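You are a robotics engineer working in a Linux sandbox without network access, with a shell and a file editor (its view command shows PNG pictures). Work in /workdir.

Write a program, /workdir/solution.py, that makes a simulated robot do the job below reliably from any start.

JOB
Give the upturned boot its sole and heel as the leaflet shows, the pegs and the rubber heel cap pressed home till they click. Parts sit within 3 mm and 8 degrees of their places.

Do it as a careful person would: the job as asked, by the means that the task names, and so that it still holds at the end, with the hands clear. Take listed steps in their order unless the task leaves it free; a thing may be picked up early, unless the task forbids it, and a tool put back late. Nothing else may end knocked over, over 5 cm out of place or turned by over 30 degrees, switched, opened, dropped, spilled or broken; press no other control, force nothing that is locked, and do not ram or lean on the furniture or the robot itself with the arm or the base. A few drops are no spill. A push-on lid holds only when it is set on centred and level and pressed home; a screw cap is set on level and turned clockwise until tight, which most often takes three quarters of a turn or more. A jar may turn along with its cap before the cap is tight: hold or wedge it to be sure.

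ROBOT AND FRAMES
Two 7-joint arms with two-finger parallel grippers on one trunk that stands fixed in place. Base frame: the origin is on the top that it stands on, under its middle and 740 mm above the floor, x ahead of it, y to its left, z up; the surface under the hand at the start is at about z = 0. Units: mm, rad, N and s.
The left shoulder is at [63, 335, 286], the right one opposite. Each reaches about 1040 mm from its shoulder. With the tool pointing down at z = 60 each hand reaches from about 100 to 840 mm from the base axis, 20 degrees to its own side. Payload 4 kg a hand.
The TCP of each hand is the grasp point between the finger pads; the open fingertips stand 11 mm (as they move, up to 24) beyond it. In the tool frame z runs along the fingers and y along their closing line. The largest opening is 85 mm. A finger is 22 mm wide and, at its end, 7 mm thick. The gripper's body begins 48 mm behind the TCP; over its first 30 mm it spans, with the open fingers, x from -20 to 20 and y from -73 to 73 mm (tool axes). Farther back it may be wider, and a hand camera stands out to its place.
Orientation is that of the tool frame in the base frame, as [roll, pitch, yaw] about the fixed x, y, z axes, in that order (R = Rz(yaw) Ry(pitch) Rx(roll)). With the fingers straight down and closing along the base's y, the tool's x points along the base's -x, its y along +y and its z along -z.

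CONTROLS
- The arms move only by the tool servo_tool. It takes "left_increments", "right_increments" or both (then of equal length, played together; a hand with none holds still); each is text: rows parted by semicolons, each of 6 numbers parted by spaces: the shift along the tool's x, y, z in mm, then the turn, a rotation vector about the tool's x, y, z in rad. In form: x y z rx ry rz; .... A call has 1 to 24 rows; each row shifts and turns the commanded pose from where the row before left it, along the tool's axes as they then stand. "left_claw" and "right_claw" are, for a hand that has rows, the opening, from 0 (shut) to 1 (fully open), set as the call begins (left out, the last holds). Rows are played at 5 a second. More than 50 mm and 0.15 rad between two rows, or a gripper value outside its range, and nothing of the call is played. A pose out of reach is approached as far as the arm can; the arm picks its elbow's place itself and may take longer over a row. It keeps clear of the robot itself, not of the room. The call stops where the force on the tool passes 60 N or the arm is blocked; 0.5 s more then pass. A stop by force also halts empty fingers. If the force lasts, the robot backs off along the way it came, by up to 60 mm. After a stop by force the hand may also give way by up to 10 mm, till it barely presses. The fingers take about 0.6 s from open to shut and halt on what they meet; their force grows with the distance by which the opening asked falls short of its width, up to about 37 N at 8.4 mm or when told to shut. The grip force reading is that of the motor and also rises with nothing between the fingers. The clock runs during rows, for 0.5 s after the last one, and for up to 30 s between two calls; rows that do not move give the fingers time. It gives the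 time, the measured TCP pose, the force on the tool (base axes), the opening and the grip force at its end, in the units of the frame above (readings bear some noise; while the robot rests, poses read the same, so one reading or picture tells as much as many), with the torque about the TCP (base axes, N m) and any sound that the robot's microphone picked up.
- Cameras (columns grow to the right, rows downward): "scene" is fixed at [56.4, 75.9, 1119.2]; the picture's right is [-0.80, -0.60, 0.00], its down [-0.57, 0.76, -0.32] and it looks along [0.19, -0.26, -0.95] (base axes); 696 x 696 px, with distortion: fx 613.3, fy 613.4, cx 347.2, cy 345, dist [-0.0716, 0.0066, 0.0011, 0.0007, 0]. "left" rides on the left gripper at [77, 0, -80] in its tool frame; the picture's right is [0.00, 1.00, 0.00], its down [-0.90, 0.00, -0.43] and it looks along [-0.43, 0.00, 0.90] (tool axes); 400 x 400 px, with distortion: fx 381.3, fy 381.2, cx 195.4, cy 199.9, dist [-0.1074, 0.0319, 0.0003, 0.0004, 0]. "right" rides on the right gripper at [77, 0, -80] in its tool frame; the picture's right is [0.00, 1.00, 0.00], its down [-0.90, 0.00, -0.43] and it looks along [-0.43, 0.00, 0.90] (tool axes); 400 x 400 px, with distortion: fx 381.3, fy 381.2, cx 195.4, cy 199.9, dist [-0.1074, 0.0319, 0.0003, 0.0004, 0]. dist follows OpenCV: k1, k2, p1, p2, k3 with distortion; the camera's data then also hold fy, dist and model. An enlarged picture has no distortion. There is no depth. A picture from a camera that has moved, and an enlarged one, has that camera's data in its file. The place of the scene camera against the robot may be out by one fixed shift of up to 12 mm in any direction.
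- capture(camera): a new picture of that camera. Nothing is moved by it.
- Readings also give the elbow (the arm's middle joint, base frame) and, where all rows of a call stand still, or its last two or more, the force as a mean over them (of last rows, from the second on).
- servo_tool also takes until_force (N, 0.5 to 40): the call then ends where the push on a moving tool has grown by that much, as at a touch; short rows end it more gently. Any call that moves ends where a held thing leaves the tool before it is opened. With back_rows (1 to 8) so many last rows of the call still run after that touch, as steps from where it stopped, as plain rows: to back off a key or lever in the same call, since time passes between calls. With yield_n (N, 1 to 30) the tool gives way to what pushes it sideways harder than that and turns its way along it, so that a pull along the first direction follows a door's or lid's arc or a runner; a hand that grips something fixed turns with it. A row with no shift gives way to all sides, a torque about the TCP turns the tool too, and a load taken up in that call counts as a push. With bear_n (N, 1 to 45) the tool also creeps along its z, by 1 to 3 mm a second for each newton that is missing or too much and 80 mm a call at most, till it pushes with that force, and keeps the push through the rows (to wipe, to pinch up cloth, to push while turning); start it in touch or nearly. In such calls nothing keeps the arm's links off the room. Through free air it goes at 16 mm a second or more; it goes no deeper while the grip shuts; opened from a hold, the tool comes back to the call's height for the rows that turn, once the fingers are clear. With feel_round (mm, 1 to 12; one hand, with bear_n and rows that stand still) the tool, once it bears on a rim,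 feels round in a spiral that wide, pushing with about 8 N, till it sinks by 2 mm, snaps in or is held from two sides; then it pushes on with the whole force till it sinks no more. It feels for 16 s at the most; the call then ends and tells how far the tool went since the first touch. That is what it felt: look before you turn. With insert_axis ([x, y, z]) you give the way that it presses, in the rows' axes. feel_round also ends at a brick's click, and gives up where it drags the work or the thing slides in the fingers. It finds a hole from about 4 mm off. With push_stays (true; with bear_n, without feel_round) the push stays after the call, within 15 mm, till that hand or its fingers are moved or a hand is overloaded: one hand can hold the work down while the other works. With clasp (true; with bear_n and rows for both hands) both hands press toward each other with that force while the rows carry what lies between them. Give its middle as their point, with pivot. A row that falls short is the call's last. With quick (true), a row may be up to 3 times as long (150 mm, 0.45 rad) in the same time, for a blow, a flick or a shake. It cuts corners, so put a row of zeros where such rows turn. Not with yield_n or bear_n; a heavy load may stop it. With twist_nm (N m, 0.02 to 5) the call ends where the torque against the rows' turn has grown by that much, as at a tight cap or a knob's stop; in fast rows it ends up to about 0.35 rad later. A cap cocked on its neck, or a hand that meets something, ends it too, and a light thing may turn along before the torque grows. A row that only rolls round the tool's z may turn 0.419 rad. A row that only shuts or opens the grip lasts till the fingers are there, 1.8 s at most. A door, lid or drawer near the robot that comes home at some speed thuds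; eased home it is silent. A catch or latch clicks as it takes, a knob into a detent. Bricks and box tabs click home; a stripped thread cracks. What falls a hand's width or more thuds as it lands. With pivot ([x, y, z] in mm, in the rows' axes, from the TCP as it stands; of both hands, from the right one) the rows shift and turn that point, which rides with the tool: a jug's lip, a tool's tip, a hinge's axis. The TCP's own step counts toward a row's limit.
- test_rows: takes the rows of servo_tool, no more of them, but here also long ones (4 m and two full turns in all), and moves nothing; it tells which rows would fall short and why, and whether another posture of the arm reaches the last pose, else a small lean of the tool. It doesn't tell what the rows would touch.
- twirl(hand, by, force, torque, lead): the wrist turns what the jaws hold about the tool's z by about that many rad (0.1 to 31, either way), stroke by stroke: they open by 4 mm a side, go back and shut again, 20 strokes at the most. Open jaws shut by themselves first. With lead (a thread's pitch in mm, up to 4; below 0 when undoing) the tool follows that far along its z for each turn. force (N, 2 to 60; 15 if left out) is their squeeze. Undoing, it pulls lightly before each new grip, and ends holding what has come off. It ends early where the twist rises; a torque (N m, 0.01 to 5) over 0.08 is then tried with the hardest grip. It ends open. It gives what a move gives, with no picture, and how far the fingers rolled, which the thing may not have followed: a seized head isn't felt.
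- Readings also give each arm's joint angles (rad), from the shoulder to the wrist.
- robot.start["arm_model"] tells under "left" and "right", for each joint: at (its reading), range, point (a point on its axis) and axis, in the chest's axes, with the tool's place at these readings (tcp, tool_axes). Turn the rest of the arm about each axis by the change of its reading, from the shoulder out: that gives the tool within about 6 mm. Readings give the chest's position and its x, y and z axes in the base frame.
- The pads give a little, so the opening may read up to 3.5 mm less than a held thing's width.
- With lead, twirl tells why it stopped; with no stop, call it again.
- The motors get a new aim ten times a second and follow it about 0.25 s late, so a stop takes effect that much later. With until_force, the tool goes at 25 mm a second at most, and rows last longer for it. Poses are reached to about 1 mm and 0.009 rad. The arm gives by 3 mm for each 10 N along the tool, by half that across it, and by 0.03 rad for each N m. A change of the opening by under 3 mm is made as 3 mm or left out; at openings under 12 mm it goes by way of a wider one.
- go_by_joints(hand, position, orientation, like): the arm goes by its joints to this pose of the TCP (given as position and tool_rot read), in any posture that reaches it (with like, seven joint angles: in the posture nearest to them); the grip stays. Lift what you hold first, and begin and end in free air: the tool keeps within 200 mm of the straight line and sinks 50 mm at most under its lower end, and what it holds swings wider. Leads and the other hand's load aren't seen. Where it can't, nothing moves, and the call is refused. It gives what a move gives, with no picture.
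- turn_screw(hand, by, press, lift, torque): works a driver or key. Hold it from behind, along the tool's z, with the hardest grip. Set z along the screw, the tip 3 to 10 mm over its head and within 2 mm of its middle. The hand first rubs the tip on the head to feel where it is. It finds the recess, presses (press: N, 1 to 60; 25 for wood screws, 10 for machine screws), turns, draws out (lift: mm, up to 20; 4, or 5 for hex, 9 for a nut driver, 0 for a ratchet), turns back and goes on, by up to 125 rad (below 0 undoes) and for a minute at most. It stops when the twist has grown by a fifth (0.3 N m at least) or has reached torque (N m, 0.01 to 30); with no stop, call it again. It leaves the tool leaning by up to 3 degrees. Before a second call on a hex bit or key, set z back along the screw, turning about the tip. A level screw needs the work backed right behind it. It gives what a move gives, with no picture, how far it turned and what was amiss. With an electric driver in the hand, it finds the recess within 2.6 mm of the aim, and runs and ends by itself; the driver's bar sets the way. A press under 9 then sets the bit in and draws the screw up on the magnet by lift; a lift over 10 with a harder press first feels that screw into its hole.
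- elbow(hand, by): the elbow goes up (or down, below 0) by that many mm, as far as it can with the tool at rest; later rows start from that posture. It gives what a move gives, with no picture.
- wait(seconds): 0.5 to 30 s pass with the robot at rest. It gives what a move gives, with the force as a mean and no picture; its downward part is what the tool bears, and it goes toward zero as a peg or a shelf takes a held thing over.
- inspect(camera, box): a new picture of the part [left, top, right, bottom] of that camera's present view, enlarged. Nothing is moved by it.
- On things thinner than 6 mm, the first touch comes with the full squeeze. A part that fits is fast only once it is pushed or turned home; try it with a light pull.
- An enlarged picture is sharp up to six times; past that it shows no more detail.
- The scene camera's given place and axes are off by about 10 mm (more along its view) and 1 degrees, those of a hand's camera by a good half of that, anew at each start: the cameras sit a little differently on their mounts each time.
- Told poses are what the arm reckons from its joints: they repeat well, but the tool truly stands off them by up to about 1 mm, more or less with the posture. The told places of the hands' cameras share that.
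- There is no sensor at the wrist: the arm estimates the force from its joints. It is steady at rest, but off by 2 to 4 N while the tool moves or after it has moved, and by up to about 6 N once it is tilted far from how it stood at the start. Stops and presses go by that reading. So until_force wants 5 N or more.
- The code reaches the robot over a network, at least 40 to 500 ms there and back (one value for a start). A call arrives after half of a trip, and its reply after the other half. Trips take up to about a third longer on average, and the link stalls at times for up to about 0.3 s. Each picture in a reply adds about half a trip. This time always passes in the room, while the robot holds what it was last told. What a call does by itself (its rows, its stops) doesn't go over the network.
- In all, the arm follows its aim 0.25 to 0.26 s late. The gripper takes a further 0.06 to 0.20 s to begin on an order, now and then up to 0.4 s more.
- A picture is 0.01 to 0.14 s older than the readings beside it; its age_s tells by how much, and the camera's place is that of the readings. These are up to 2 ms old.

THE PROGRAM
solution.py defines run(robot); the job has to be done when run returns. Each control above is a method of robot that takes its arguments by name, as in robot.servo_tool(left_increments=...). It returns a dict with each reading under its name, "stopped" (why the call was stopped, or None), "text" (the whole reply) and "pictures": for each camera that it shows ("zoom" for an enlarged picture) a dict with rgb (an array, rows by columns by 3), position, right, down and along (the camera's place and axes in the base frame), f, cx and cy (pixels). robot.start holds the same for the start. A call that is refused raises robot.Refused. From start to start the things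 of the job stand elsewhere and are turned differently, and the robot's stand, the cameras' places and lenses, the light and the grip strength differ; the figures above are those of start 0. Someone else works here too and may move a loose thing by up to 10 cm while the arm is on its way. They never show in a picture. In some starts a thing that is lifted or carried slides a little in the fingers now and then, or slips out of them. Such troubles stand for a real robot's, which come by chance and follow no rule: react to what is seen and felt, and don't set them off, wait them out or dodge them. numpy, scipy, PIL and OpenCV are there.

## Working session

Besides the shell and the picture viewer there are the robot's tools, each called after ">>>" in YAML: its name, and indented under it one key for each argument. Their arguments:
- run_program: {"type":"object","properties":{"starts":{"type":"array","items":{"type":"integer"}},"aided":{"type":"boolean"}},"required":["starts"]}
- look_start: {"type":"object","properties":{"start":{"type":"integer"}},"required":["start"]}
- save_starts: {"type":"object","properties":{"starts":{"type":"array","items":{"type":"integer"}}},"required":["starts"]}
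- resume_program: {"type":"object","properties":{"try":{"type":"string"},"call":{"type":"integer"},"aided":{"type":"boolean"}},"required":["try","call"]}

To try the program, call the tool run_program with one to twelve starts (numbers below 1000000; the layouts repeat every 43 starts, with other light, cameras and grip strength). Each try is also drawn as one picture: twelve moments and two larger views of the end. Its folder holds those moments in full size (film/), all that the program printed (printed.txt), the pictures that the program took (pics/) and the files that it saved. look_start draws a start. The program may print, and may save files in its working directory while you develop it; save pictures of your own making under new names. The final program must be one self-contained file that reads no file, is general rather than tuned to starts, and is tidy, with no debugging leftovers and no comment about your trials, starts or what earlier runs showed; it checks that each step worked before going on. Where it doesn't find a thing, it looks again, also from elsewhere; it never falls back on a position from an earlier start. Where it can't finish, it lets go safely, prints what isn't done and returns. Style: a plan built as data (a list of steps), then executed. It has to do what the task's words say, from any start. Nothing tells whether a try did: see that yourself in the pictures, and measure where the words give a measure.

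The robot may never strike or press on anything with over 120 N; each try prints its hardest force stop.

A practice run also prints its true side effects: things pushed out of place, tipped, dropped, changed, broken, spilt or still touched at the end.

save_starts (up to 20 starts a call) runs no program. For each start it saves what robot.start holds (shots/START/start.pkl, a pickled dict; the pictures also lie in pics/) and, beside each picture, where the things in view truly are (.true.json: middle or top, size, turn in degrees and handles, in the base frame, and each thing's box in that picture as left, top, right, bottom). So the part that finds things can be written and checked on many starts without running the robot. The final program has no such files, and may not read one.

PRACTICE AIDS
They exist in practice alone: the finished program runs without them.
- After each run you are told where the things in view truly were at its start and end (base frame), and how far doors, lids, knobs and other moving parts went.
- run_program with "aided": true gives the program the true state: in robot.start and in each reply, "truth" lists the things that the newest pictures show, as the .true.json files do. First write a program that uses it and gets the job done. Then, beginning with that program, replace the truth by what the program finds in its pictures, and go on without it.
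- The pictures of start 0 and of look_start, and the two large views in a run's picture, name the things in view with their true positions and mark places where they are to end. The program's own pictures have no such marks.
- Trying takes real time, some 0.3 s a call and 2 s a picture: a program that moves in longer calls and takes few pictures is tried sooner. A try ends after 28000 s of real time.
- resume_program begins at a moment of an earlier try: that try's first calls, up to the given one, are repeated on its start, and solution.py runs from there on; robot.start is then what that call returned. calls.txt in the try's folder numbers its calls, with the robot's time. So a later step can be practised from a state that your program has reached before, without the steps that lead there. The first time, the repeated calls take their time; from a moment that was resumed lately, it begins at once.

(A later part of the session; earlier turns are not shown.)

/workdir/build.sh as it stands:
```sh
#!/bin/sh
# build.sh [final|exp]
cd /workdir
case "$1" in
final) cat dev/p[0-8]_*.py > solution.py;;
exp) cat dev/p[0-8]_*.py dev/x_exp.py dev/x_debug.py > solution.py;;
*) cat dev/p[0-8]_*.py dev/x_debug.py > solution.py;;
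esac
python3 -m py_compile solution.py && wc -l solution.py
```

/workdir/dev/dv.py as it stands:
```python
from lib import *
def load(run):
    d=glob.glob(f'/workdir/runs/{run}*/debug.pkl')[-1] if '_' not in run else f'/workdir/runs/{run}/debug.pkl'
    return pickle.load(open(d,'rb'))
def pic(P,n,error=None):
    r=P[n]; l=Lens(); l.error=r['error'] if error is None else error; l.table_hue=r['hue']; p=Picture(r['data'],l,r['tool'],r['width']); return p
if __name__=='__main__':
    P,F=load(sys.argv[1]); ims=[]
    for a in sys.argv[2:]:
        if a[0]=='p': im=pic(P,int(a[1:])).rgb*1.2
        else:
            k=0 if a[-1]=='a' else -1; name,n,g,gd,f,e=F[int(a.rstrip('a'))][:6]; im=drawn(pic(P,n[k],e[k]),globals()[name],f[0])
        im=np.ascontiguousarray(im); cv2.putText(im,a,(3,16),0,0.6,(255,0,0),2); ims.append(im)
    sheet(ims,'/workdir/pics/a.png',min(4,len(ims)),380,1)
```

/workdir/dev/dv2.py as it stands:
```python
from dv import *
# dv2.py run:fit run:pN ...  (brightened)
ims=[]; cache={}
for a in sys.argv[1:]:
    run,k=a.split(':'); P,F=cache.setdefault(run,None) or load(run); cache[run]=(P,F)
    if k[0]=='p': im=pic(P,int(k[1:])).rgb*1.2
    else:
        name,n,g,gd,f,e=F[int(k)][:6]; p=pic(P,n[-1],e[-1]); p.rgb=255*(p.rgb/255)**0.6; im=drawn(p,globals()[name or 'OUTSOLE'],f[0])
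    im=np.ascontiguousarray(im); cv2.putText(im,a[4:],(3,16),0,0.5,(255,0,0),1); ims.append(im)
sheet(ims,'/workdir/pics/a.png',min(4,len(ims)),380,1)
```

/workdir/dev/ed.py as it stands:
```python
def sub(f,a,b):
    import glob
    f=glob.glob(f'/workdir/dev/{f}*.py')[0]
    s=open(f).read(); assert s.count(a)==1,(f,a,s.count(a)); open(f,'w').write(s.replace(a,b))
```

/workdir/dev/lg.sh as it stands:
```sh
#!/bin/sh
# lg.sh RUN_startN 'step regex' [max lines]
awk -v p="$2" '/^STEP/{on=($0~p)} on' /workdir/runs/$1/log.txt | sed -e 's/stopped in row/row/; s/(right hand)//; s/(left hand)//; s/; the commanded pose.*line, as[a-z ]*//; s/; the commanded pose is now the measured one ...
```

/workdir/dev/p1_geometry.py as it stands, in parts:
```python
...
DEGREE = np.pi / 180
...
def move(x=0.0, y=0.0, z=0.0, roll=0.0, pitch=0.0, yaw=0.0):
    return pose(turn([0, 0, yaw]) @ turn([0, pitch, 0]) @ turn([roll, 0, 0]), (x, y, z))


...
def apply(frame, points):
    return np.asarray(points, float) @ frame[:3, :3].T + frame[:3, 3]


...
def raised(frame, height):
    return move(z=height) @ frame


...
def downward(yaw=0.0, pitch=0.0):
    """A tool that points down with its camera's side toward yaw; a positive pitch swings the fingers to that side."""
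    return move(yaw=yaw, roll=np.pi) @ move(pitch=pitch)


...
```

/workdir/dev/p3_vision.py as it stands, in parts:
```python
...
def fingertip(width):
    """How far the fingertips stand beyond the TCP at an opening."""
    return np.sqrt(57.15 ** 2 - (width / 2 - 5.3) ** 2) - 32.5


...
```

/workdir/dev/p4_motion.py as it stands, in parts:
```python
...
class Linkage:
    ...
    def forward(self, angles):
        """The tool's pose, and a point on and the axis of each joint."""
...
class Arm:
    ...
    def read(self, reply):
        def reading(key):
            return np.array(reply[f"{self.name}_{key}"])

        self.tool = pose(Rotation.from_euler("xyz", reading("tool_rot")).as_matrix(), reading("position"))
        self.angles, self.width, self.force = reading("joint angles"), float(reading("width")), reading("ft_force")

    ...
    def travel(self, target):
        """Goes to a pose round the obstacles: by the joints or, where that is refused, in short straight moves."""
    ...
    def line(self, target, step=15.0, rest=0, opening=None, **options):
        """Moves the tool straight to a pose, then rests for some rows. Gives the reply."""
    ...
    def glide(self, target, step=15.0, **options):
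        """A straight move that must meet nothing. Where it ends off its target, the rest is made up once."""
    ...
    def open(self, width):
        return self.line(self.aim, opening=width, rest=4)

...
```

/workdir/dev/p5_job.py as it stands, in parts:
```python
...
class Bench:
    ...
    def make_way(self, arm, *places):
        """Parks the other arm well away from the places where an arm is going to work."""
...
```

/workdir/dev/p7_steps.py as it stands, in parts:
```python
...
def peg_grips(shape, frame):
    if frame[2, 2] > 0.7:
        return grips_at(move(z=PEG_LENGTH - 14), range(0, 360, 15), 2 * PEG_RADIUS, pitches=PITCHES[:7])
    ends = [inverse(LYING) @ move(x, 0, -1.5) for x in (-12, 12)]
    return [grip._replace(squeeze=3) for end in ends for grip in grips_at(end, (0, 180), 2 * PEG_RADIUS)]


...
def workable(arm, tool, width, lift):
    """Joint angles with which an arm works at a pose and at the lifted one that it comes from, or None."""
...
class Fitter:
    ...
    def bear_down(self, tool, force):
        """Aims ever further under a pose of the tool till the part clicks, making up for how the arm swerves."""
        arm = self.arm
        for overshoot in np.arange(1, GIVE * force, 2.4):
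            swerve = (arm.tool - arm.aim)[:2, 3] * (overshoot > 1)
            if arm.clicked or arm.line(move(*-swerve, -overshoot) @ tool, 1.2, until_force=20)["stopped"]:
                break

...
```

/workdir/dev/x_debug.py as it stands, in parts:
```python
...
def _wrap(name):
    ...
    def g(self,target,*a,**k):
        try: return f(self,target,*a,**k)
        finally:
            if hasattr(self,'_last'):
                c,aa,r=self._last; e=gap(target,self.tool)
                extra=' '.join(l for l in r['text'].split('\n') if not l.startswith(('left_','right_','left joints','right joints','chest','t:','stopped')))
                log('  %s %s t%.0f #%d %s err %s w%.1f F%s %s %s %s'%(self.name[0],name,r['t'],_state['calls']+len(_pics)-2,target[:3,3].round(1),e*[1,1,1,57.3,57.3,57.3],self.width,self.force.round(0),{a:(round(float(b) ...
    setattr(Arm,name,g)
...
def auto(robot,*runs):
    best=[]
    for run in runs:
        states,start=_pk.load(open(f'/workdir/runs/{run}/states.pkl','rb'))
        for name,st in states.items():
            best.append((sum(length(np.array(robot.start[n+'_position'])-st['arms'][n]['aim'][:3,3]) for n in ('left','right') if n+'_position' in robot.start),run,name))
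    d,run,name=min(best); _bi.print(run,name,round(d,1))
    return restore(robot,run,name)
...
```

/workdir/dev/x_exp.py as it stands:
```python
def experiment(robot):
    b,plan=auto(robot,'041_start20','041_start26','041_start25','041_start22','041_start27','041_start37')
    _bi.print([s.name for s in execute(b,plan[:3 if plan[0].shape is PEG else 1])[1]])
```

```bash
cd /workdir && dev/lg.sh 046_start25 'peg 3' 400 150 | sed -n '12,52p' | sed -e "s/{'until_force': \([0-9]*\).0}/u\1/"; dev/lg.sh 046_start25 'peg 2' 400 150 | sed -e "s/{'until_force': \([0-9]*\).0}/u\1/" | tail -12; cd dev; python3 dv2.py 046_start25:p16 046_start25:p17 046_start25:p23 046_start25:p24
```

```text
 r line t251 #77 [ 218.6 -107.4 48.4] err [-0.28 0.18 -0.01 0.08 -0.3 -0.14] w5.6 F[ 0. -0. -0.] {'opening': 0.0} 
 r line t253 #78 [ 218.6 -107.4 93.4] err [-0.36 -0. -0.01 0.08 -0.3 -0.14] w5.6 F[ 0. -1. -3.] 
 fit15 PEG p[19] (218.01 -107.31 48.42 | -0.02 -0.27 110.58) sup 1.00 moved [-0. 0.4 0.13 0.18 -0.05 0. ]
 r travel t259 #82 [317.7 125.5 207.9] err [ 0.17 -0.13 0.66 -0.01 -0.19 -0.06] w5.6 F[ 1. -1. -1.] 
 fit16 PEG p[20] (316.93 125.99 162.06 | 0.32 -0.09 120.09) sup 0.71 moved [ 0.33 0.02 -0.16 0.19 -0.23 -0. ]
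 fit17 PEG p[20] (316.88 125.71 161.33 | 0.36 -0.03 120.10) sup 0.71 moved [ 0.13 0.19 -0.88 0.23 -0.18 0. ]
 fit18 PEG p[20] (317.21 125.68 162.22 | 0.13 0.14 120.09) sup 0.00 moved [0. 0. 0. 0. 0. 0.]
 r line t261 #84 [317.7 125.3 191. ] err [ 0.13 -0.38 0.31 -0.12 0.01 0. ] w5.6 F[ 0. 0. -1.] u10 
 r line t263 #85 [317.7 125.3 181. ] err [ 0.85 -0.64 -5.59 -0.12 0.07 0.06] w5.6 F[0. 0. 1.] u8 row 7 : FORCE
 r line t264 #86 [319.1 125.3 191. ] err [ 0.09 -0.16 0.92 -0.12 -0.05 0.06] w5.6 F[ 1. -0. -1.] u20 
 r line t266 #87 [319.1 125.3 181. ] err [ 0.98 0.27 -7.19 -0.23 0.36 0. ] w5.6 F[1. 0. 1.] u8 row 7 : FORCE
 r line t267 #88 [316.3 125.3 191. ] err [-0.41 -0.44 -0.18 0.06 0.13 0. ] w5.6 F[-0. -0. -0.] u20 
 r line t269 #89 [316.3 125.3 181. ] err [ 0.68 0.64 -4.38 0.06 0.24 0. ] w5.6 F[ 1. -2. 6.] u8 
 depth 2.6
>>> peg 3: probe [-1.4 0. ]
 r line t270 #90 [316.3 125.3 179. ] err [ 1.19 0.61 -5.08 0.06 0.36 0. ] w5.6 F[ 1. -0. 7.] u20 
 r line t272 #91 [315.5 124.3 176.6] err [ 2.02 0.99 -6.89 -0. 0.64 -0.05] w5.6 F[1. 0. 8.] u20 
 r line t273 #92 [314.9 123.5 174.2] err [ 2.09 1.57 -7.18 -0. 0.64 -0.05] w5.6 F[ 1. -0. 9.] u20 
 r line t274 #93 [314.3 123.6 171.8] err [ 2.23 2.01 -6.98 -0.23 0.64 0.06] w5.6 F[ 2. -0. 8.] u20 
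 r line t275 #94 [313.9 123.6 169.4] err [ 1.93 2.37 -7.38 -0.35 0.53 0.06] w5.6 F[ 3. -1. 9.] u20 
 r line t276 #95 [313.6 124. 167. ] err [ 1.92 2.66 -7.67 -0.35 0.41 0.18] w5.6 F[ 3. -1. 10.] u20 
 r line t279 #96 [316.3 125.3 174.7] err [ 0.29 0.62 -0.1 0.06 -0.05 0.06] w5.6 F[ 1. -0. -1.] 
 r line t280 #97 [316.3 125.3 174.7] err [ 0.18 0.23 0. 0.06 -0.05 0.06] w14.8 F[ 0. -1. -1.] {'opening': 15.0} 
 r line t281 #98 [316.3 125.3 219.7] err [ 0.26 0.11 -0.1 -0. 0.07 0.06] w14.8 F[ 0. -2. -1.] 
>>> peg 3: press
 r travel t282 #99 [317.3 125.6 238.8] err [-0.18 0.24 -0.12 -0.09 0.11 0.06] w14.8 F[-1. -1. -1.] 
 r line t284 #100 [317.3 125.6 207.8] err [ 0.35 0.31 -0.02 -0.09 0.11 0.06] w0.0 F[-1. -1. -0.] {'opening': 0.0} 
 r line t288 #101 [317.3 125.6 192.8] err [ 1.17 -0.53 -2.72 -0.09 0.52 -0.06] w0.0 F[0. 3. 6.] u20 
 r line t289 #102 [317.5 124.4 190.4] err [ 0.05 0.06 0.58 -0.09 0.17 0.06] w0.0 F[ 0. 0. -0.] u20 heard: thud
 r line t290 #103 [317.2 125.6 188. ] err [-0.06 0.18 1.08 -0.09 0.11 -0.06] w0.0 F[-0. -0. -0.] u20 
 r line t291 #104 [317.2 125.7 185.6] err [-0.07 0.27 0.48 -0.09 0.11 0.06] w0.0 F[ 0. -1. -0.] u20 
 r line t293 #105 [317.1 125.8 183.2] err [ 0.04 0.43 0.88 -0.09 0.11 0.06] w0.0 F[-0. -1. -1.] u20 
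 r line t294 #106 [316.9 125.7 180.8] err [ 0.17 0.69 0.78 -0.09 0.11 0.06] w0.0 F[-0. -0. -1.] u20 
 r line t295 #107 [316.6 125.6 178.4] err [-0.14 0.04 0.88 -0.09 0.11 0.06] w0.0 F[ 0. 0. -1.] u20 
 r line t297 #108 [317.3 125.6 238.8] err [ 0.01 -0.22 1.08 -0.09 0.23 0.06] w0.0 F[-0. 0. -2.] 
>>> peg 3: attempt returned False
 r travel t300 #109 [ 320.7 -260. 330. ] err [-0.61 0.34 -0.4 -0.02 0.11 0.1 ] w0.0 F[ 1. -1. -1.] 
 l travel t305 #110 [295.2 140.2 213.8] err [-0.45 0.16 -0.1 -0.06 -0. -0.09] w85.3 F[ 0. 0. -2.] 
 l travel t306 #112 [297.7 138.7 251.8] err [-0.35 -0.09 -0.09 -0.06 -0. -0.09] w85.3 F[-0. 1. -2.] 
 r travel t310 #114 [ 427. -428.3 660. ] err [ 0.17 0.18 -0.38 0.2 -0.01 0.14] w0.0 F[-0. 2. -2.] 
 l travel t313 #115 [196.4 -52.1 173.4] err [ 0.36 1.08 0.5 0.13 -0. 0.2 ] w85.3 F[ 0. 0. -2.] 
 r line t218 #57 [330.1 103.7 219.4] err [ 0.36 -0.05 -0.5 0. -0.04 0.04] w14.8 F[ 0. -0. -1.] 
>>> peg 2: press
 r travel t219 #58 [329.3 103.6 238.8] err [-0.05 0.01 -0.12 -0.03 0.17 0.04] w14.8 F[ 0. -1. -1.] 
 r line t221 #59 [329.3 103.6 207.8] err [ 0.02 0.08 0.48 -0.03 0.17 0.04] w0.0 F[ 0. 0. -1.] {'opening': 0.0} 
 r line t224 #60 [329.3 103.6 192.8] err [ 1.65 0.15 -3.42 0.09 0.63 0.04] w0.0 F[2. 2. 6.] u20 
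 r line t225 #61 [328.1 102.6 190.4] err [ 2.51 -0.48 -5.52 0.09 0.92 0.04] w0.0 F[2. 2. 9.] u20 
 r line t226 #62 [327.9 101.5 188. ] err [ 3.45 -0.61 -7.62 0.09 1.2 0.04] w0.0 F[ 2. 4. 11.] u20 
 r line t228 #63 [327.3 100.8 185.6] err [ 4.6 -0.25 -9.52 0.21 1.43 0.04] w0.0 F[ 3. 4. 14.] u20 
 r line t229 #64 [326.2 100.2 183.2] err [ 6.32 -0.59 -11.62 0.21 1.72 0.04] w0.0 F[ 4. 5. 16.] u20 
 r line t230 #65 [325.3 98.8 180.8] err [ 7.61 -1.08 -13.72 0.32 2.12 0.04] w0.0 F[ 5. 5. 20.] u20 
 r line t231 #66 [324.7 97.5 178.4] err [ 8.34 -0.29 -15.62 0.26 2.41 0.04] w0.0 F[ 6. 6. 22.] u20 
 r line t234 #67 [329.3 103.6 238.8] err [ 0.44 -0.06 0.78 -0.03 0.23 0.04] w0.0 F[-0. -0. -2.] heard: snap
```

```bash
cd /workdir/dev && cat > /tmp/e1.py <<'EOF'
from ed import *
sub('p7','PEG_LENGTH - 14','PEG_LENGTH - 20.5')
s=open('x_debug.py').read()
s=s.replace("w%.1f F%s %s %s %s'%","w%.1f/%.0f F%s %s %s %s'%").replace("self.width,self.force.round(0)","self.width,r[self.name+'_grip_force'],self.force.round(0)")
open('x_debug.py','w').write(s)
EOF
PYTHONPATH=. python3 /tmp/e1.py && cd .. && ./build.sh exp; sed -i "s/s\/  \*\/ \/g'/s\/  *\/ \/g; s\/{.until_force.: \\\\([0-9]*\\\\).0}\/u\\\\1\/'/" dev/lg.sh; cat dev/lg.sh
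```

```text
1833 solution.py
#!/bin/sh
# lg.sh RUN_startN 'step regex' [max lines]
awk -v p="$2" '/^STEP/{on=($0~p)} on' /workdir/runs/$1/log.txt | sed -e 's/stopped in row/row/; s/(right hand)//; s/(left hand)//; s/; the commanded pose.*line, as[a-z ]*//; s/; the commanded pose is now the measured one//; s/the force on the tool changed by as much as was asked/FORCE/; s/  */ /g; s/{.until_force.: \([0-9]*\).0}/u\1/' | cut -c1-${4:-210} | head -${3:-60}
```

>>> resume_program:
  try: "041_start25"
  call: 46

```text
start 25: the program ran to its end; ended at 248 s after 73 calls; force stops 0; side effects: none; picture: runs/048_start25/film.png
truly, at the start (base frame, mm): leather midsole middle [492.0, 392.0, 12.0], turned 146.0 degrees; rubber outsole middle [226.0, 302.0, 6.0], turned -94.0 degrees; brown heel lift middle [477.0, -296.0, 19.0], turned -93.0 degrees; cream heel lift middle [485.0, -127.0, 19.0], turned -93.0 degrees; red heel lift middle [481.0, -212.0, 19.0], turned -93.0 degrees; steel shank middle [386.0, -123.0, 19.0], turned -93.0 degrees; cork filler middle [382.0, -208.0, 19.0], turned -93.0 degrees; rubber heel cap middle [377.0, -293.0, 21.0], turned -93.0 degrees; leaflet middle [641.0, 67.0, 133.0], turned -90.0 degrees; heel board middle [427.0, -210.0, 9.0], turned -93.0 degrees
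truly, at the end (base frame, mm): leather midsole middle [492.0, 392.0, 12.0], turned 146.0 degrees; rubber outsole middle [226.0, 302.0, 6.0], turned -94.0 degrees; brown heel lift middle [477.0, -296.0, 19.0], turned -93.0 degrees; cream heel lift middle [485.0, -127.0, 19.0], turned -93.0 degrees; red heel lift middle [481.0, -212.0, 19.0], turned -93.0 degrees; steel shank middle [386.0, -123.0, 19.0], turned -93.0 degrees; beech peg middle [305.0, 104.0, 152.0], turned -90.0 degrees; beech peg middle [329.0, 104.0, 152.0], turned -90.0 degrees; beech peg middle [317.0, 127.0, 152.0], turned -60.0 degrees; sole board middle [412.0, 305.0, 14.0], turned -95.0 degrees; peg block middle [204.0, -69.0, 8.0], turned -70.0 degrees; leaflet middle [641.0, 67.0, 133.0], turned -90.0 degrees; heel board middle [427.0, -210.0, 9.0], turned -93.0 degrees
041_start25 peg 1 1.3
[]
```

```bash
cd /workdir && for r in 048_start25; do echo == $r; dev/lg.sh $r 'peg' 400 150 | grep -E -B3 -A7 "depth" | grep -v travel | cut -c1-150| head -40; done
```

```text
== 048_start25
 fit4 PEG p[10] (305.59 103.16 162.90 | -0.13 0.25 89.92) sup 1.00 moved [-0.24 0.04 0.12 -0.01 0.06 0. ]
 r line t164 #22 [305.5 103.6 183.9] err [ 0.12 0.26 0.47 -0.16 -0.03 0. ] w5.6/21 F[ 1. -1. -0.] u10 
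 r line t166 #23 [305.5 103.6 173.9] err [ 0.21 -0.22 -4.43 -0.16 0.09 0.12] w5.6/21 F[-1. -3. 6.] u8 
 depth 2.6
 r line t167 #24 [305.5 103.6 171.9] err [ 0.14 -0.14 -4.93 -0.16 0.09 0. ] w5.6/22 F[-1. -2. 9.] u20 
 r line t168 #25 [305.6 103.4 169.5] err [ 0.69 -0.44 -6.13 -0.04 0.26 0. ] w5.6/21 F[-0. -1. 10.] u20 
 r line t169 #26 [305.4 102.8 167.1] err [ 1.95 -0.74 -7.52 -0.04 0.43 0.01] w5.6/21 F[ 0. -0. 11.] u20 
 r line t170 #27 [304.7 101.7 164.7] err [ 2.56 -0.83 -6.22 0.07 0.72 0.01] w5.6/22 F[2. 2. 8.] u20 heard: snap
 r line t172 #28 [304.7 101.7 164.7] err [ 2.56 -0.83 -6.22 0.07 0.72 0.01] w14.8/0 F[ 1. -1. -2.] {'opening': 15.0} 
 r line t174 #29 [304.7 101.7 209.7] err [-0.09 0.07 0.17 -0.04 0.03 0. ] w14.8/0 F[ 0. 0. -1.] 
STEP peg 2 call 29
--
 fit11 PEG p[15] (328.60 103.19 163.00 | -0.08 0.35 90.11) sup 1.00 moved [-0.49 0.26 0.32 0.03 0.12 0. ]
 r line t200 #45 [329.5 103.7 184.8] err [ 0.49 -0.05 -0.22 0.22 0.09 -0.07] w5.6/21 F[ 2. 1. -0.] u10 
 r line t202 #46 [329.5 103.7 174.8] err [-0.07 0.23 -4.02 0.11 0.09 -0.07] w5.6/22 F[ 1. -1. 5.] u8 
 depth 3.0
 r line t203 #47 [329.5 103.7 172.8] err [ 0.5 0.37 -4.72 0.22 0.21 -0.07] w5.6/22 F[ 1. -1. 7.] u20 
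 r line t204 #48 [328.9 103.6 170.4] err [ 1.28 0.75 -6.02 0.22 0.43 -0.07] w5.6/22 F[2. 0. 8.] u20 
 r line t206 #49 [328. 103.4 168. ] err [ 2.27 0.91 -7.22 0.22 0.61 0.04] w5.6/22 F[ 3. 0. 11.] u20 
 r line t207 #50 [327.2 102.8 165.6] err [ 2.97 1.08 -6.42 0.11 0.84 0.04] w5.6/22 F[4. 2. 8.] u20 heard: snap
 r line t209 #51 [327.2 102.8 165.6] err [ 2.9 1.15 -6.42 0.11 0.84 0.04] w14.8/0 F[ 2. 2. -1.] {'opening': 15.0} 
 r line t210 #52 [327.2 102.8 210.6] err [-0.57 -0.33 -0.72 -0.01 0.21 0.05] w14.8/0 F[-0. -0. 1.] 
STEP peg 3 call 52
--
 fit16 PEG p[20] (316.18 125.80 163.01 | 0.30 -0.05 119.82) sup 0.83 moved [ 0.33 0.3 -0.05 0.15 -0.14 -0. ]
 r line t238 #69 [317.6 125.6 184. ] err [-0.13 -0.22 -0.63 -0.22 0.05 0.1 ] w5.6/21 F[-1. -0. 0.] u10 
 r line t240 #70 [317.6 125.6 174. ] err [-0.23 -0.59 -3.93 -0.16 -0.06 0.1 ] w5.6/21 F[-2. -3. 7.] u8 
 depth 3.1
 r line t241 #71 [317.6 125.6 172. ] err [-0.15 -0.3 -4.63 -0.22 0.05 0.1 ] w5.6/21 F[-2. -3. 7.] u20 
 r line t242 #72 [318. 125.6 169.6] err [ 0.74 -0.57 -5.83 -0.04 0.11 0.1 ] w5.6/21 F[-3. -2. 9.] u20 
 r line t243 #73 [318. 124.7 167.2] err [ 1.77 -1.1 -7.43 -0.16 0.45 0.1 ] w5.6/22 F[-2. -1. 11.] u20 
 r line t244 #74 [318.3 123.6 164.8] err [ 2.29 -1.19 -6.13 -0.04 0.45 -0.01] w5.6/22 F[-3. 1. 10.] u20 heard: snap
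 r line t246 #75 [318.3 123.6 164.8] err [ 2.29 -1.19 -6.13 0.07 0.45 0.1 ] w14.8/0 F[ 0. -0. -0.] {'opening': 15.0} 
 r line t248 #76 [318.3 123.6 209.8] err [ 0.22 0.37 -0.13 -0.16 0.05 0.1 ] w14.8/0 F[ 2. -1. -1.] 
```

```bash
cd /workdir/dev && cat > /tmp/e1.py <<'EOF'
from ed import *
sub('p7','swerve = (arm.tool - arm.aim)[:2, 3] * (overshoot > 1)','swerve = 0.7 * (arm.tool - arm.aim)[:2, 3] * (overshoot > 1)')
EOF
PYTHONPATH=. python3 /tmp/e1.py && cd .. && ./build.sh exp
```

```text
1833 solution.py
```

>>> resume_program:
  try: "041_start37"
  call: 46

```text
start 37: the program ran to its end; ended at 263 s after 85 calls; force stops 0; side effects: none; picture: runs/049_start37/film.png
truly, at the start (base frame, mm): leather midsole middle [487.0, 73.0, 5.0], turned 93.0 degrees; rubber outsole middle [123.0, 156.0, 9.0], turned -132.0 degrees; brown heel lift middle [452.0, -318.0, 19.0], turned -89.0 degrees; cream heel lift middle [450.0, -148.0, 19.0], turned -89.0 degrees; red heel lift middle [451.0, -233.0, 19.0], turned -89.0 degrees; steel shank middle [350.0, -150.0, 19.0], turned -89.0 degrees; cork filler middle [351.0, -235.0, 19.0], turned -89.0 degrees; beech peg middle [217.0, -71.0, 21.0], turned -103.0 degrees; beech peg middle [208.0, -110.0, 21.0], turned -103.0 degrees; beech peg middle [199.0, -149.0, 21.0], turned -103.0 degrees; rubber heel cap middle [352.0, -320.0, 21.0], turned -89.0 degrees; leaflet middle [641.0, 67.0, 133.0], turned -90.0 degrees; heel board middle [396.0, -235.0, 9.0], turned -89.0 degrees
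truly, at the end (base frame, mm): leather midsole middle [487.0, 73.0, 5.0], turned 93.0 degrees; rubber outsole middle [123.0, 156.0, 9.0], turned -132.0 degrees; cream heel lift middle [450.0, -148.0, 19.0], turned -89.0 degrees; red heel lift middle [451.0, -233.0, 19.0], turned -89.0 degrees; steel shank middle [350.0, -150.0, 19.0], turned -89.0 degrees; cork filler middle [351.0, -235.0, 19.0], turned -89.0 degrees; beech peg middle [305.0, 105.0, 152.0], turned -105.0 degrees; beech peg middle [329.0, 104.0, 152.0], turned -120.0 degrees; beech peg middle [318.0, 130.0, 156.0], turned -60.0 degrees; rubber heel cap middle [352.0, -320.0, 21.0], turned -89.0 degrees; sole board middle [267.0, 349.0, 14.0], turned -79.0 degrees; peg block middle [208.0, -110.0, 8.0], turned -103.0 degrees; leaflet middle [641.0, 67.0, 133.0], turned -90.0 degrees; heel board middle [396.0, -235.0, 9.0], turned -89.0 degrees
041_start37 peg 1 0.5
[]
peg 3: press @247
```

>>> resume_program:
  try: "041_start26"
  call: 213

```text
start 26: the program ran to its end; ended at 498 s after 41 calls; force stops 0; side effects: none; picture: runs/050_start26/film.png
truly, at the start (base frame, mm): leather midsole middle [270.0, 380.0, 18.0], turned -140.0 degrees; rubber outsole middle [128.0, 27.0, 6.0], turned 72.0 degrees; brown heel lift middle [432.0, -346.0, 19.0], turned -91.0 degrees; cream heel lift middle [435.0, -176.0, 19.0], turned -91.0 degrees; red heel lift middle [434.0, -261.0, 19.0], turned -91.0 degrees; steel shank middle [336.0, -175.0, 19.0], turned -91.0 degrees; cork filler middle [334.0, -260.0, 19.0], turned -91.0 degrees; beech peg middle [200.0, -152.0, 21.0], turned -87.0 degrees; beech peg middle [202.0, -192.0, 21.0], turned -87.0 degrees; beech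 peg middle [204.0, -232.0, 21.0], turned -87.0 degrees; rubber heel cap middle [332.0, -345.0, 21.0], turned -91.0 degrees; leaflet middle [593.0, 53.0, 133.0], turned -91.0 degrees; heel board middle [379.0, -261.0, 9.0], turned -91.0 degrees
truly, at the end (base frame, mm): leather midsole middle [269.0, 46.0, 150.0], turned -89.0 degrees; rubber outsole middle [270.0, 46.0, 154.0], turned -89.0 degrees; brown heel lift middle [432.0, -346.0, 19.0], turned -91.0 degrees; cream heel lift middle [435.0, -176.0, 19.0], turned -91.0 degrees; red heel lift middle [434.0, -261.0, 19.0], turned -91.0 degrees; beech peg middle [255.0, 104.0, 152.0], turned -75.0 degrees; beech peg middle [279.0, 104.0, 152.0], turned -60.0 degrees; beech peg middle [267.0, 126.0, 152.0], turned -89.0 degrees; rubber heel cap middle [332.0, -345.0, 21.0], turned -91.0 degrees; peg block middle [202.0, -192.0, 8.0], turned -87.0 degrees; leaflet middle [593.0, 53.0, 133.0], turned -91.0 degrees; heel board middle [379.0, -261.0, 9.0], turned -91.0 degrees; sole board middle [339.0, 359.0, 14.0], turned -83.0 degrees
041_start26 rubber outsole 1.2
[]
rubber outsole: it yields, and has to be taken by its middle @448
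```

>>> resume_program:
  try: "041_start22"
  call: 110

```text
start 22: the program ran to its end; ended at 442 s after 92 calls; force stops 0; side effects: none; picture: runs/051_start22/film.png
truly, at the start (base frame, mm): leather midsole middle [439.0, 434.0, 17.0], turned 63.0 degrees; rubber outsole middle [257.0, 321.0, 16.0], turned -126.0 degrees; brown heel lift middle [406.0, -258.0, 19.0], turned -93.0 degrees; cream heel lift middle [414.0, -89.0, 19.0], turned -93.0 degrees; red heel lift middle [410.0, -174.0, 19.0], turned -93.0 degrees; steel shank middle [315.0, -86.0, 19.0], turned -93.0 degrees; cork filler middle [311.0, -170.0, 19.0], turned -93.0 degrees; rubber heel cap middle [306.0, -255.0, 21.0], turned -93.0 degrees; leaflet middle [594.0, 26.0, 133.0], turned -89.0 degrees; heel board middle [356.0, -172.0, 9.0], turned -93.0 degrees; sole board middle [346.0, 346.0, 14.0], turned -84.0 degrees
truly, at the end (base frame, mm): leather midsole middle [439.0, 434.0, 17.0], turned 63.0 degrees; rubber outsole middle [257.0, 321.0, 16.0], turned -126.0 degrees; brown heel lift middle [406.0, -258.0, 19.0], turned -93.0 degrees; cream heel lift middle [414.0, -89.0, 19.0], turned -93.0 degrees; red heel lift middle [410.0, -174.0, 19.0], turned -93.0 degrees; steel shank middle [129.0, 58.0, 2.0], turned -11.0 degrees; cork filler middle [311.0, -170.0, 19.0], turned -93.0 degrees; beech peg middle [255.0, 105.0, 152.0], turned -92.0 degrees; beech peg middle [267.0, 127.0, 152.0], turned -75.0 degrees; beech peg middle [280.0, 105.0, 152.0], turned -104.0 degrees; rubber heel cap middle [306.0, -255.0, 21.0], turned -93.0 degrees; peg block middle [153.0, -112.0, 8.0], turned -81.0 degrees; heel board middle [356.0, -172.0, 9.0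], turned -93.0 degrees; sole board middle [346.0, 346.0, 14.0], turned -84.0 degrees
041_start22 steel shank 0.6
['steel shank']
steel shank: the left arm stop: LEFT; the commanded pose is now  @315 | steel shank: it does not lie where it was seen @353x4 | steel shank: set_down @408 | steel shank: the fingers did not close on it @442
```

```bash
cd /workdir && dev/lg.sh 049_start37 'peg 3' 400 150 | tail -n +13; dev/lg.sh 051_start22 'shank' 400 170 | grep -v "sup 0.[0-4]" | awk '/LEFT/{on=1} on' | head -60
```

```text
 r line t224 #62 [ 198.8 -150. 87.9] err [-0.28 0.13 -0.17 -0.01 0.12 0.13] w6.1/21 F[-0. -1. -2.] 
 fit21 PEG p[18] (199.33 -149.73 48.38 | -0.41 -0.78 77.13) sup 1.00 moved [-0.48 0.06 0.22 -0.04 0.09 -0.03]
 r travel t232 #66 [317. 125.1 202.5] err [ 0.07 -0.11 0.07 0.06 -0.09 0.1 ] w6.1/20 F[ 0. -1. -1.] 
 fit22 PEG p[19] (316.99 124.75 162.97 | 0.12 0.17 119.98) sup 0.92 moved [-0.51 0.29 0.31 0.04 0.11 -0. ]
 r line t233 #68 [317. 125.7 185.2] err [-0.17 -0.02 -0.5 0.04 -0.21 0.11] w6.1/20 F[ 2. 1. -1.] u10 
 r line t235 #69 [317. 125.7 175.2] err [-0.71 0.08 -3.65 0.04 -0.21 0.11] w6.1/21 F[ 1. -1. 6.] u8 
 depth 3.3
 r line t236 #70 [317. 125.7 173.2] err [-0.52 0.28 -4.3 0.04 -0.21 0.11] w6.1/20 F[ 1. -1. 7.] u20 
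 r line t237 #71 [316.8 125.5 170.8] err [-0.31 0.28 -5.75 -0.08 0.02 0.11] w6.1/20 F[ 2. -0. 9.] u20 
 r line t238 #72 [316.8 125.2 168.4] err [ 0.58 0.28 -7.12 -0.14 0.19 0.11] w6.1/20 F[ 3. 2. 10.] u20 
 r line t240 #73 [316.8 124.4 166. ] err [ 1.24 0.28 -6.73 -0.14 0.54 0.11] w6.1/20 F[ 2. 3. 11.] u20 
 r line t241 #74 [316.8 124. 163.6] err [ 1.44 -0.02 -7.98 -0.16 0.54 -0.01] w6.1/20 F[ 1. 3. 10.] u20 
 r line t242 #75 [317. 123.8 161.2] err [ 1.29 0.07 -8.15 -0.16 0.54 -0.01] w6.1/20 F[ 0. 2. 11.] u20 
 r line t244 #76 [317. 125.7 169. ] err [ 0.88 0.09 -0.25 -0.02 0.14 0.11] w6.1/21 F[2. 3. 0.] 
 r line t246 #77 [317. 125.7 169. ] err [-0.12 -0.51 -0.18 -0.02 0.14 0.11] w15.0/0 F[1. 1. 0.] {'opening': 15.1} 
 r line t247 #78 [317. 125.7 214. ] err [ 0.12 -0.22 -0.53 -0.02 0.19 0.11] w15.0/0 F[ 2. 1. -2.] 
>>> peg 3: press
 r travel t248 #79 [317.1 125.4 238.7] err [-0.38 -0.01 -0.05 0.21 -0.11 -0.12] w15.0/0 F[ 1. -0. -0.] 
 r line t250 #80 [317.1 125.4 207.7] err [-0.18 0.19 0.35 0.21 -0.11 -0.12] w0.0/18 F[ 1. -1. -1.] {'opening': 0.0} 
 r line t254 #81 [317.1 125.4 192.7] err [ 1.12 0.79 -3.55 0.03 0.29 -0.12] w0.0/12 F[3. 1. 5.] u20 
 r line t255 #82 [316.6 124.6 190.3] err [ 2.41 0.34 -5.55 -0.09 0.63 -0.06] w0.0/12 F[3. 3. 8.] u20 
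 r line t256 #83 [316.9 123.7 187.9] err [ 3.8 0.32 -7.65 -0.21 0.8 -0.06] w0.0/12 F[ 2. 4. 10.] u20 
 r line t257 #84 [316.9 122.7 185.5] err [ 4.68 1.11 -9.55 -0.26 1.09 -0.18] w0.0/12 F[ 3. 6. 13.] u20 
 r line t258 #85 [316.3 122.1 183.1] err [ 5.6 1.26 -11.65 -0.43 1.32 -0.17] w0.0/12 F[ 3. 6. 15.] u20 
 r line t260 #86 [316.2 121.5 180.7] err [ 7.14 0.87 -13.35 -0.38 1.6 -0.17] w0.0/12 F[ 2. 8. 17.] u20 
 r line t261 #87 [316.5 120.4 178.3] err [ 7.92 1.89 -15.45 -0.6 1.89 -0.17] w0.0/12 F[ 4. 8. 20.] u20 
 r line t263 #88 [317.1 125.4 238.7] err [-0.38 0.29 1.25 0.21 -0.11 -0.12] w0.0/17 F[ 0. 0. -0.] 
```

```bash
cd /workdir && cat > dev/x_exp.py <<'EOF'
def experiment(robot):
    b,plan=auto(robot,'041_start37'); out=[]
    for arm in (b.right,b.left):
        b.make_way(arm,b.room.boot[:3,3])
        top=apply(b.boots[arm.name],(24,0,0)); out_=np.arctan2(*(top[:2]-arm.linkage.shoulder[:2])[::-1])
        for yaw,pitch in ((0,0),(90,0),(0,40),(90,40),(0,-35)):
            tool=move(*top)@downward(out_+yaw*DEGREE,pitch*DEGREE)@move(np.clip(pitch,-11,11),0,-fingertip(0))
            if workable(arm,raised(tool,3),0,raised(tool,50)) is None: continue
            arm.travel(raised(tool,50)); arm.glide(raised(tool,4),8,opening=0,rest=3); f0=arm.force.copy()
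            for d in ((0,0,-4),(0,0,-9),(0,0,-14),(2,0,-14),(0,2,-14),(-2,0,-14),(0,-2,-14),(0,0,-7)):
                arm.line(move(*d)@tool,2,rest=2)
                _,pts,ax=arm.linkage.forward(arm.angles)
                out.append(dict(arm=arm.name,yaw=yaw,pitch=pitch,aim=arm.aim,tool=arm.tool,F=arm.force-f0,pts=pts,ax=ax))
            arm.line(raised(tool,50),8)
    _pk.dump(out,open('comp.pkl','wb'))
EOF
./build.sh exp; dev/lg.sh 051_start22 'shank' 400 170 | head -5; grep -v "sup 0.[0-4]" runs/051_start22/log.txt | sed -e 's/stopped in row/row/; s/; the commanded pose.*//; s/  */ /g' | cut -c1-160 | awk '/left the tool/{on=1} on' | head -48
```

```text
1845 solution.py
STEP steel shank call 9
 r travel t266 #10 [ 427.3 -231.6 660. ] err [-0.27 0.95 -0.48 0.29 -0.07 -0.1 ] w14.8/0 F[-1. 1. 0.] 
 l travel t275 #13 [ 34.3 -96.9 136.2] err [ 0.14 0.56 0.31 0.05 -0.11 -0.12] w85.0/0 F[0. 1. 2.] 
 fit0 SHANK p[9] (-48.46 -10.47 15.60 | -0.01 -0.03 128.81) sup 0.52 moved [-0.89 0.41 -1.4 -0.01 -0.03 -3.19]
 fit1 SHANK p[9] (-49.14 -9.55 17.46 | -1.37 -2.24 128.71) sup 0.54 moved [ 0.19 0.35 0.46 -1.44 -2.2 -3.32]
 l travel t315 #33 [265.5 60.1 194.5] err [144.29 -49.76 -25.96 -0.32 -7.63 2.37] w0.0/34 F[-0. -0. 0.] stopped (left hand): the held thing left the tool
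>>> fitting the steel shank: the left arm was stopped on its way: stopped (left hand): the held thing left the tool
 l travel t320 #35 [321. 260.1 330. ] err [ 0. 0.02 0.1 -0.21 0.11 0.01] w0.0/35 F[ 1. 0. -1.] 
 r travel t328 #37 [313.1 -99.5 116.2] err [ 0.02 -0.11 0.74 -0.18 0.11 -0.06] w85.0/0 F[-1. -0. 2.] 
 l travel t331 #39 [321. 399.9 330. ] err [-0.23 -0.29 0.2 -0.21 0. -0.07] w0.0/34 F[ 1. -1. -1.] 
 r travel t335 #41 [276. 41.8 261.1] err [ 0.53 0.08 -0.1 0.02 -0.12 0.02] w85.0/0 F[-0. -1. 0.] 
 fit19 SHANK p[16] (236.32 94.77 167.67 | -0.02 -0.02 89.34) sup 0.69 moved [-0.17 -0.8 14.23 -0.02 -0.02 5.34]
 fit20 SHANK p[16] (237.66 91.45 179.57 | 7.20 -54.50 80.06) sup 0.88 moved [ -4.55 -2.58 25.5 4.78 -54.62 -0.21]
 fit21 SHANK p[17] (238.05 91.41 181.23 | -2.67 -54.70 80.19) sup 0.89 moved [ 1.36 -0.01 0.96 -9.77 -0.2 0.08]
 grip right (31.84 -0.00 20.85 | 180.00 -60.00 180.00) pitch 60 cost 3.0 side -1 cpu 0.0
 l travel t338 #44 [251.1 520.9 330. ] err [-0.1 -0.64 0.5 -0.26 0. -0.21] w0.0/34 F[-0. -0. -0.] 
 r travel t352 #45 [237. 97.2 264.1] err [-0.01 -0.09 0.36 -0.22 -0.06 -0.37] w85.0/0 F[ 0. -1. -0.] 
 r line t354 #46 [237. 97.2 264.1] err [ 0.03 -0. 0.16 -0.04 0.12 0.14] w21.1/0 F[ 0. -2. -0.] {'opening': 21.0} 
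>>> fitting the steel shank: it does not lie where it was seen
 r travel t356 #48 [232.5 110.4 288.3] err [-0.07 -0.43 0.39 -0.02 -0.12 -0.21] w21.1/0 F[-1. -1. -0.] 
 r line t358 #49 [232.5 110.4 288.3] err [-0.1 -0.43 0.48 -0.03 -0.12 -0.16] w85.0/0 F[-1. -1. -0.] {'opening': 85.0} 
 fit23 SHANK p[19] (235.27 86.67 194.90 | 0.02 0.02 89.54) sup 0.68 moved [-0.57 0.24 14.3 0.02 0.02 5.54]
 fit24 SHANK p[19] (236.70 85.25 210.81 | 0.22 -33.00 86.02) sup 0.85 moved [ -2.66 -1.36 29.97 0.8 -33. 2.03]
 fit25 SHANK p[20] (236.93 84.22 215.11 | 5.95 -32.66 86.13) sup 0.80 moved [ 1.5 -0.44 4.15 5.79 0.34 0.08]
 grip right (15.84 -0.00 20.85 | 180.00 -60.00 180.00) pitch 60 cost 0.0 side -1 cpu 0.1
 r travel t361 #52 [243. 106.7 281.6] err [-0.46 -0.39 0.31 -0.16 -0.15 -0.09] w85.0/0 F[-0. -1. -0.] 
 r line t363 #53 [243. 106.7 281.6] err [-0.05 -0.43 -0.27 0.15 0.02 -0.02] w20.7/0 F[-0. -1. -0.] {'opening': 21.0} 
>>> fitting the steel shank: it does not lie where it was seen
 r travel t365 #55 [237.5 104.3 322.6] err [ 0.29 0.11 0.38 -0.03 -0.12 0.14] w20.7/0 F[-1. 0. -3.] 
 r line t367 #56 [237.5 104.3 322.6] err [ 0.38 -0.1 -0.44 -0.1 -0. 0.19] w84.6/0 F[-1. 0. -2.] {'opening': 85.0} 
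 fit27 SHANK p[22] (233.13 76.58 238.33 | 0.01 0.01 89.39) sup 0.72 moved [-3.03 -0.22 23.46 0.01 0.01 5.39]
 fit29 SHANK p[22] (232.79 82.44 208.76 | -41.56 -7.30 108.31) sup 0.52 moved [ 2.22 -0.4 -6.68 -56.22 -12.66 23.15]
 fit30 SHANK p[22] (234.53 75.81 258.06 | -3.72 -43.80 85.54) sup 0.85 moved [ -4.68 -14.19 40.38 13.4 -43.44 -6.52]
 fit31 SHANK p[23] (234.73 75.34 261.42 | -4.07 -41.90 86.04) sup 0.92 moved [ 2.05 -0.4 2.72 -0.01 1.87 0.49]
 grip right (31.84 -0.00 20.85 | 180.00 -60.00 180.00) pitch 60 cost 3.0 side -1 cpu 0.0
 r travel t369 #59 [233.3 99.3 340.9] err [ 0.09 0.21 0.54 -0.04 -0. 0.13] w84.6/0 F[ 0. 0. -2.] 
 r line t371 #60 [233.3 99.3 340.9] err [ 0.07 0.1 0.22 -0. -0.01 0.03] w20.7/0 F[ 0. 0. -0.] {'opening': 21.0} 
>>> fitting the steel shank: it does not lie where it was seen
 r travel t374 #62 [227.7 94.1 368.7] err [ 0.15 0.22 -0.35 0.07 -0.23 0.06] w20.7/0 F[-0. -1. -1.] 
 r line t376 #63 [227.7 94.1 368.7] err [-0.01 0.18 -0.2 0.19 -0.12 0.06] w85.0/0 F[-0. -1. -2.] {'opening': 85.0} 
 fit39 SHANK p[25] (236.34 71.18 272.44 | -0.00 -0.04 89.17) sup 0.66 moved [-0.09 -0.8 11.41 -0. -0.04 5.17]
 fit40 SHANK p[25] (236.03 70.48 267.92 | 4.18 -49.85 84.30) sup 0.92 moved [ -1.96 -0.67 6.36 4.04 -49.82 2.1 ]
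 fit41 SHANK p[26] (236.16 70.20 268.52 | 4.63 -47.06 84.97) sup 0.89 moved [ 0.36 -0.14 0.6 0.95 2.81 0.23]
 grip right (31.84 -0.00 20.85 | 180.00 -60.00 180.00) pitch 60 cost 3.0 side -1 cpu 0.0
 r travel t379 #66 [241.1 86.4 349.8] err [-0.1 -0.21 0.17 0.15 -0.05 0.07] w85.0/0 F[-1. -1. -0.] 
 r line t381 #67 [241.1 86.4 349.8] err [-0.24 -0.12 0.35 0.15 -0.05 0.07] w21.4/0 F[-1. -1. -0.] {'opening': 21.0} 
 fit42 None p[26, 27] (237.29 70.41 255.70 | 4.64 -44.05 85.06) sup 0.57 moved [-9.1 -1.83 -8.84 0.07 3. -0.18]
>>> fitting the steel shank: it does not lie where it was seen
 r travel t384 #69 [227.1 87.9 375.7] err [ 0.01 -0.31 -0.18 0.07 0.11 -0.12] w21.4/0 F[-1. -1. -0.] 
 r line t386 #70 [227.1 87.9 375.7] err [-0.18 -0.13 0.07 0.07 0.11 -0.12] w85.0/0 F[-1. -1. -0.] {'opening': 85.0} 
 r travel t391 #72 [149.1 23.9 125.4] err [-0.68 0.22 0.02 -0.09 -0.11 -0.23] w85.0/0 F[-1. -2. 1.] 
 fit49 SHANK p[29] (127.88 20.39 -0.40 | -0.02 0.11 167.95) sup 1.00 moved [ 7.62 2.06 -17.4 -0.02 0.12 -0.05]
 fit50 SHANK p[30] (127.42 20.50 -1.53 | -0.18 -0.27 167.85) sup 1.00 moved [ 0.47 -0.01 -1.13 -0.15 -0.39 -0.1 ]
```

>>> resume_program:
  try: "041_start37"
  call: 46

```text
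start 37: the program ran to its end; ended at 157 s after 7 calls; force stops 0; side effects: none; picture: runs/052_start37/film.png
truly, at the start (base frame, mm): leather midsole middle [487.0, 73.0, 5.0], turned 93.0 degrees; rubber outsole middle [123.0, 156.0, 9.0], turned -132.0 degrees; brown heel lift middle [452.0, -318.0, 19.0], turned -89.0 degrees; cream heel lift middle [450.0, -148.0, 19.0], turned -89.0 degrees; red heel lift middle [451.0, -233.0, 19.0], turned -89.0 degrees; steel shank middle [350.0, -150.0, 19.0], turned -89.0 degrees; cork filler middle [351.0, -235.0, 19.0], turned -89.0 degrees; beech peg middle [217.0, -71.0, 21.0], turned -103.0 degrees; beech peg middle [208.0, -110.0, 21.0], turned -103.0 degrees; beech peg middle [199.0, -149.0, 21.0], turned -103.0 degrees; rubber heel cap middle [352.0, -320.0, 21.0], turned -89.0 degrees; leaflet middle [641.0, 67.0, 133.0], turned -90.0 degrees; heel board middle [396.0, -235.0, 9.0], turned -89.0 degrees
truly, at the end (base frame, mm): leather midsole middle [487.0, 73.0, 5.0], turned 93.0 degrees; rubber outsole middle [123.0, 156.0, 9.0], turned -132.0 degrees; brown heel lift middle [452.0, -318.0, 19.0], turned -89.0 degrees; cream heel lift middle [450.0, -148.0, 19.0], turned -89.0 degrees; red heel lift middle [451.0, -233.0, 19.0], turned -89.0 degrees; steel shank middle [350.0, -150.0, 19.0], turned -89.0 degrees; cork filler middle [351.0, -235.0, 19.0], turned -89.0 degrees; beech peg middle [217.0, -71.0, 21.0], turned -103.0 degrees; beech peg middle [208.0, -110.0, 21.0], turned -103.0 degrees; beech peg middle [199.0, -149.0, 21.0], turned -103.0 degrees; rubber heel cap middle [352.0, -320.0, 21.0], turned -89.0 degrees; sole board middle [267.0, 349.0, 14.0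], turned -79.0 degrees
041_start37 peg 1 0.5
```

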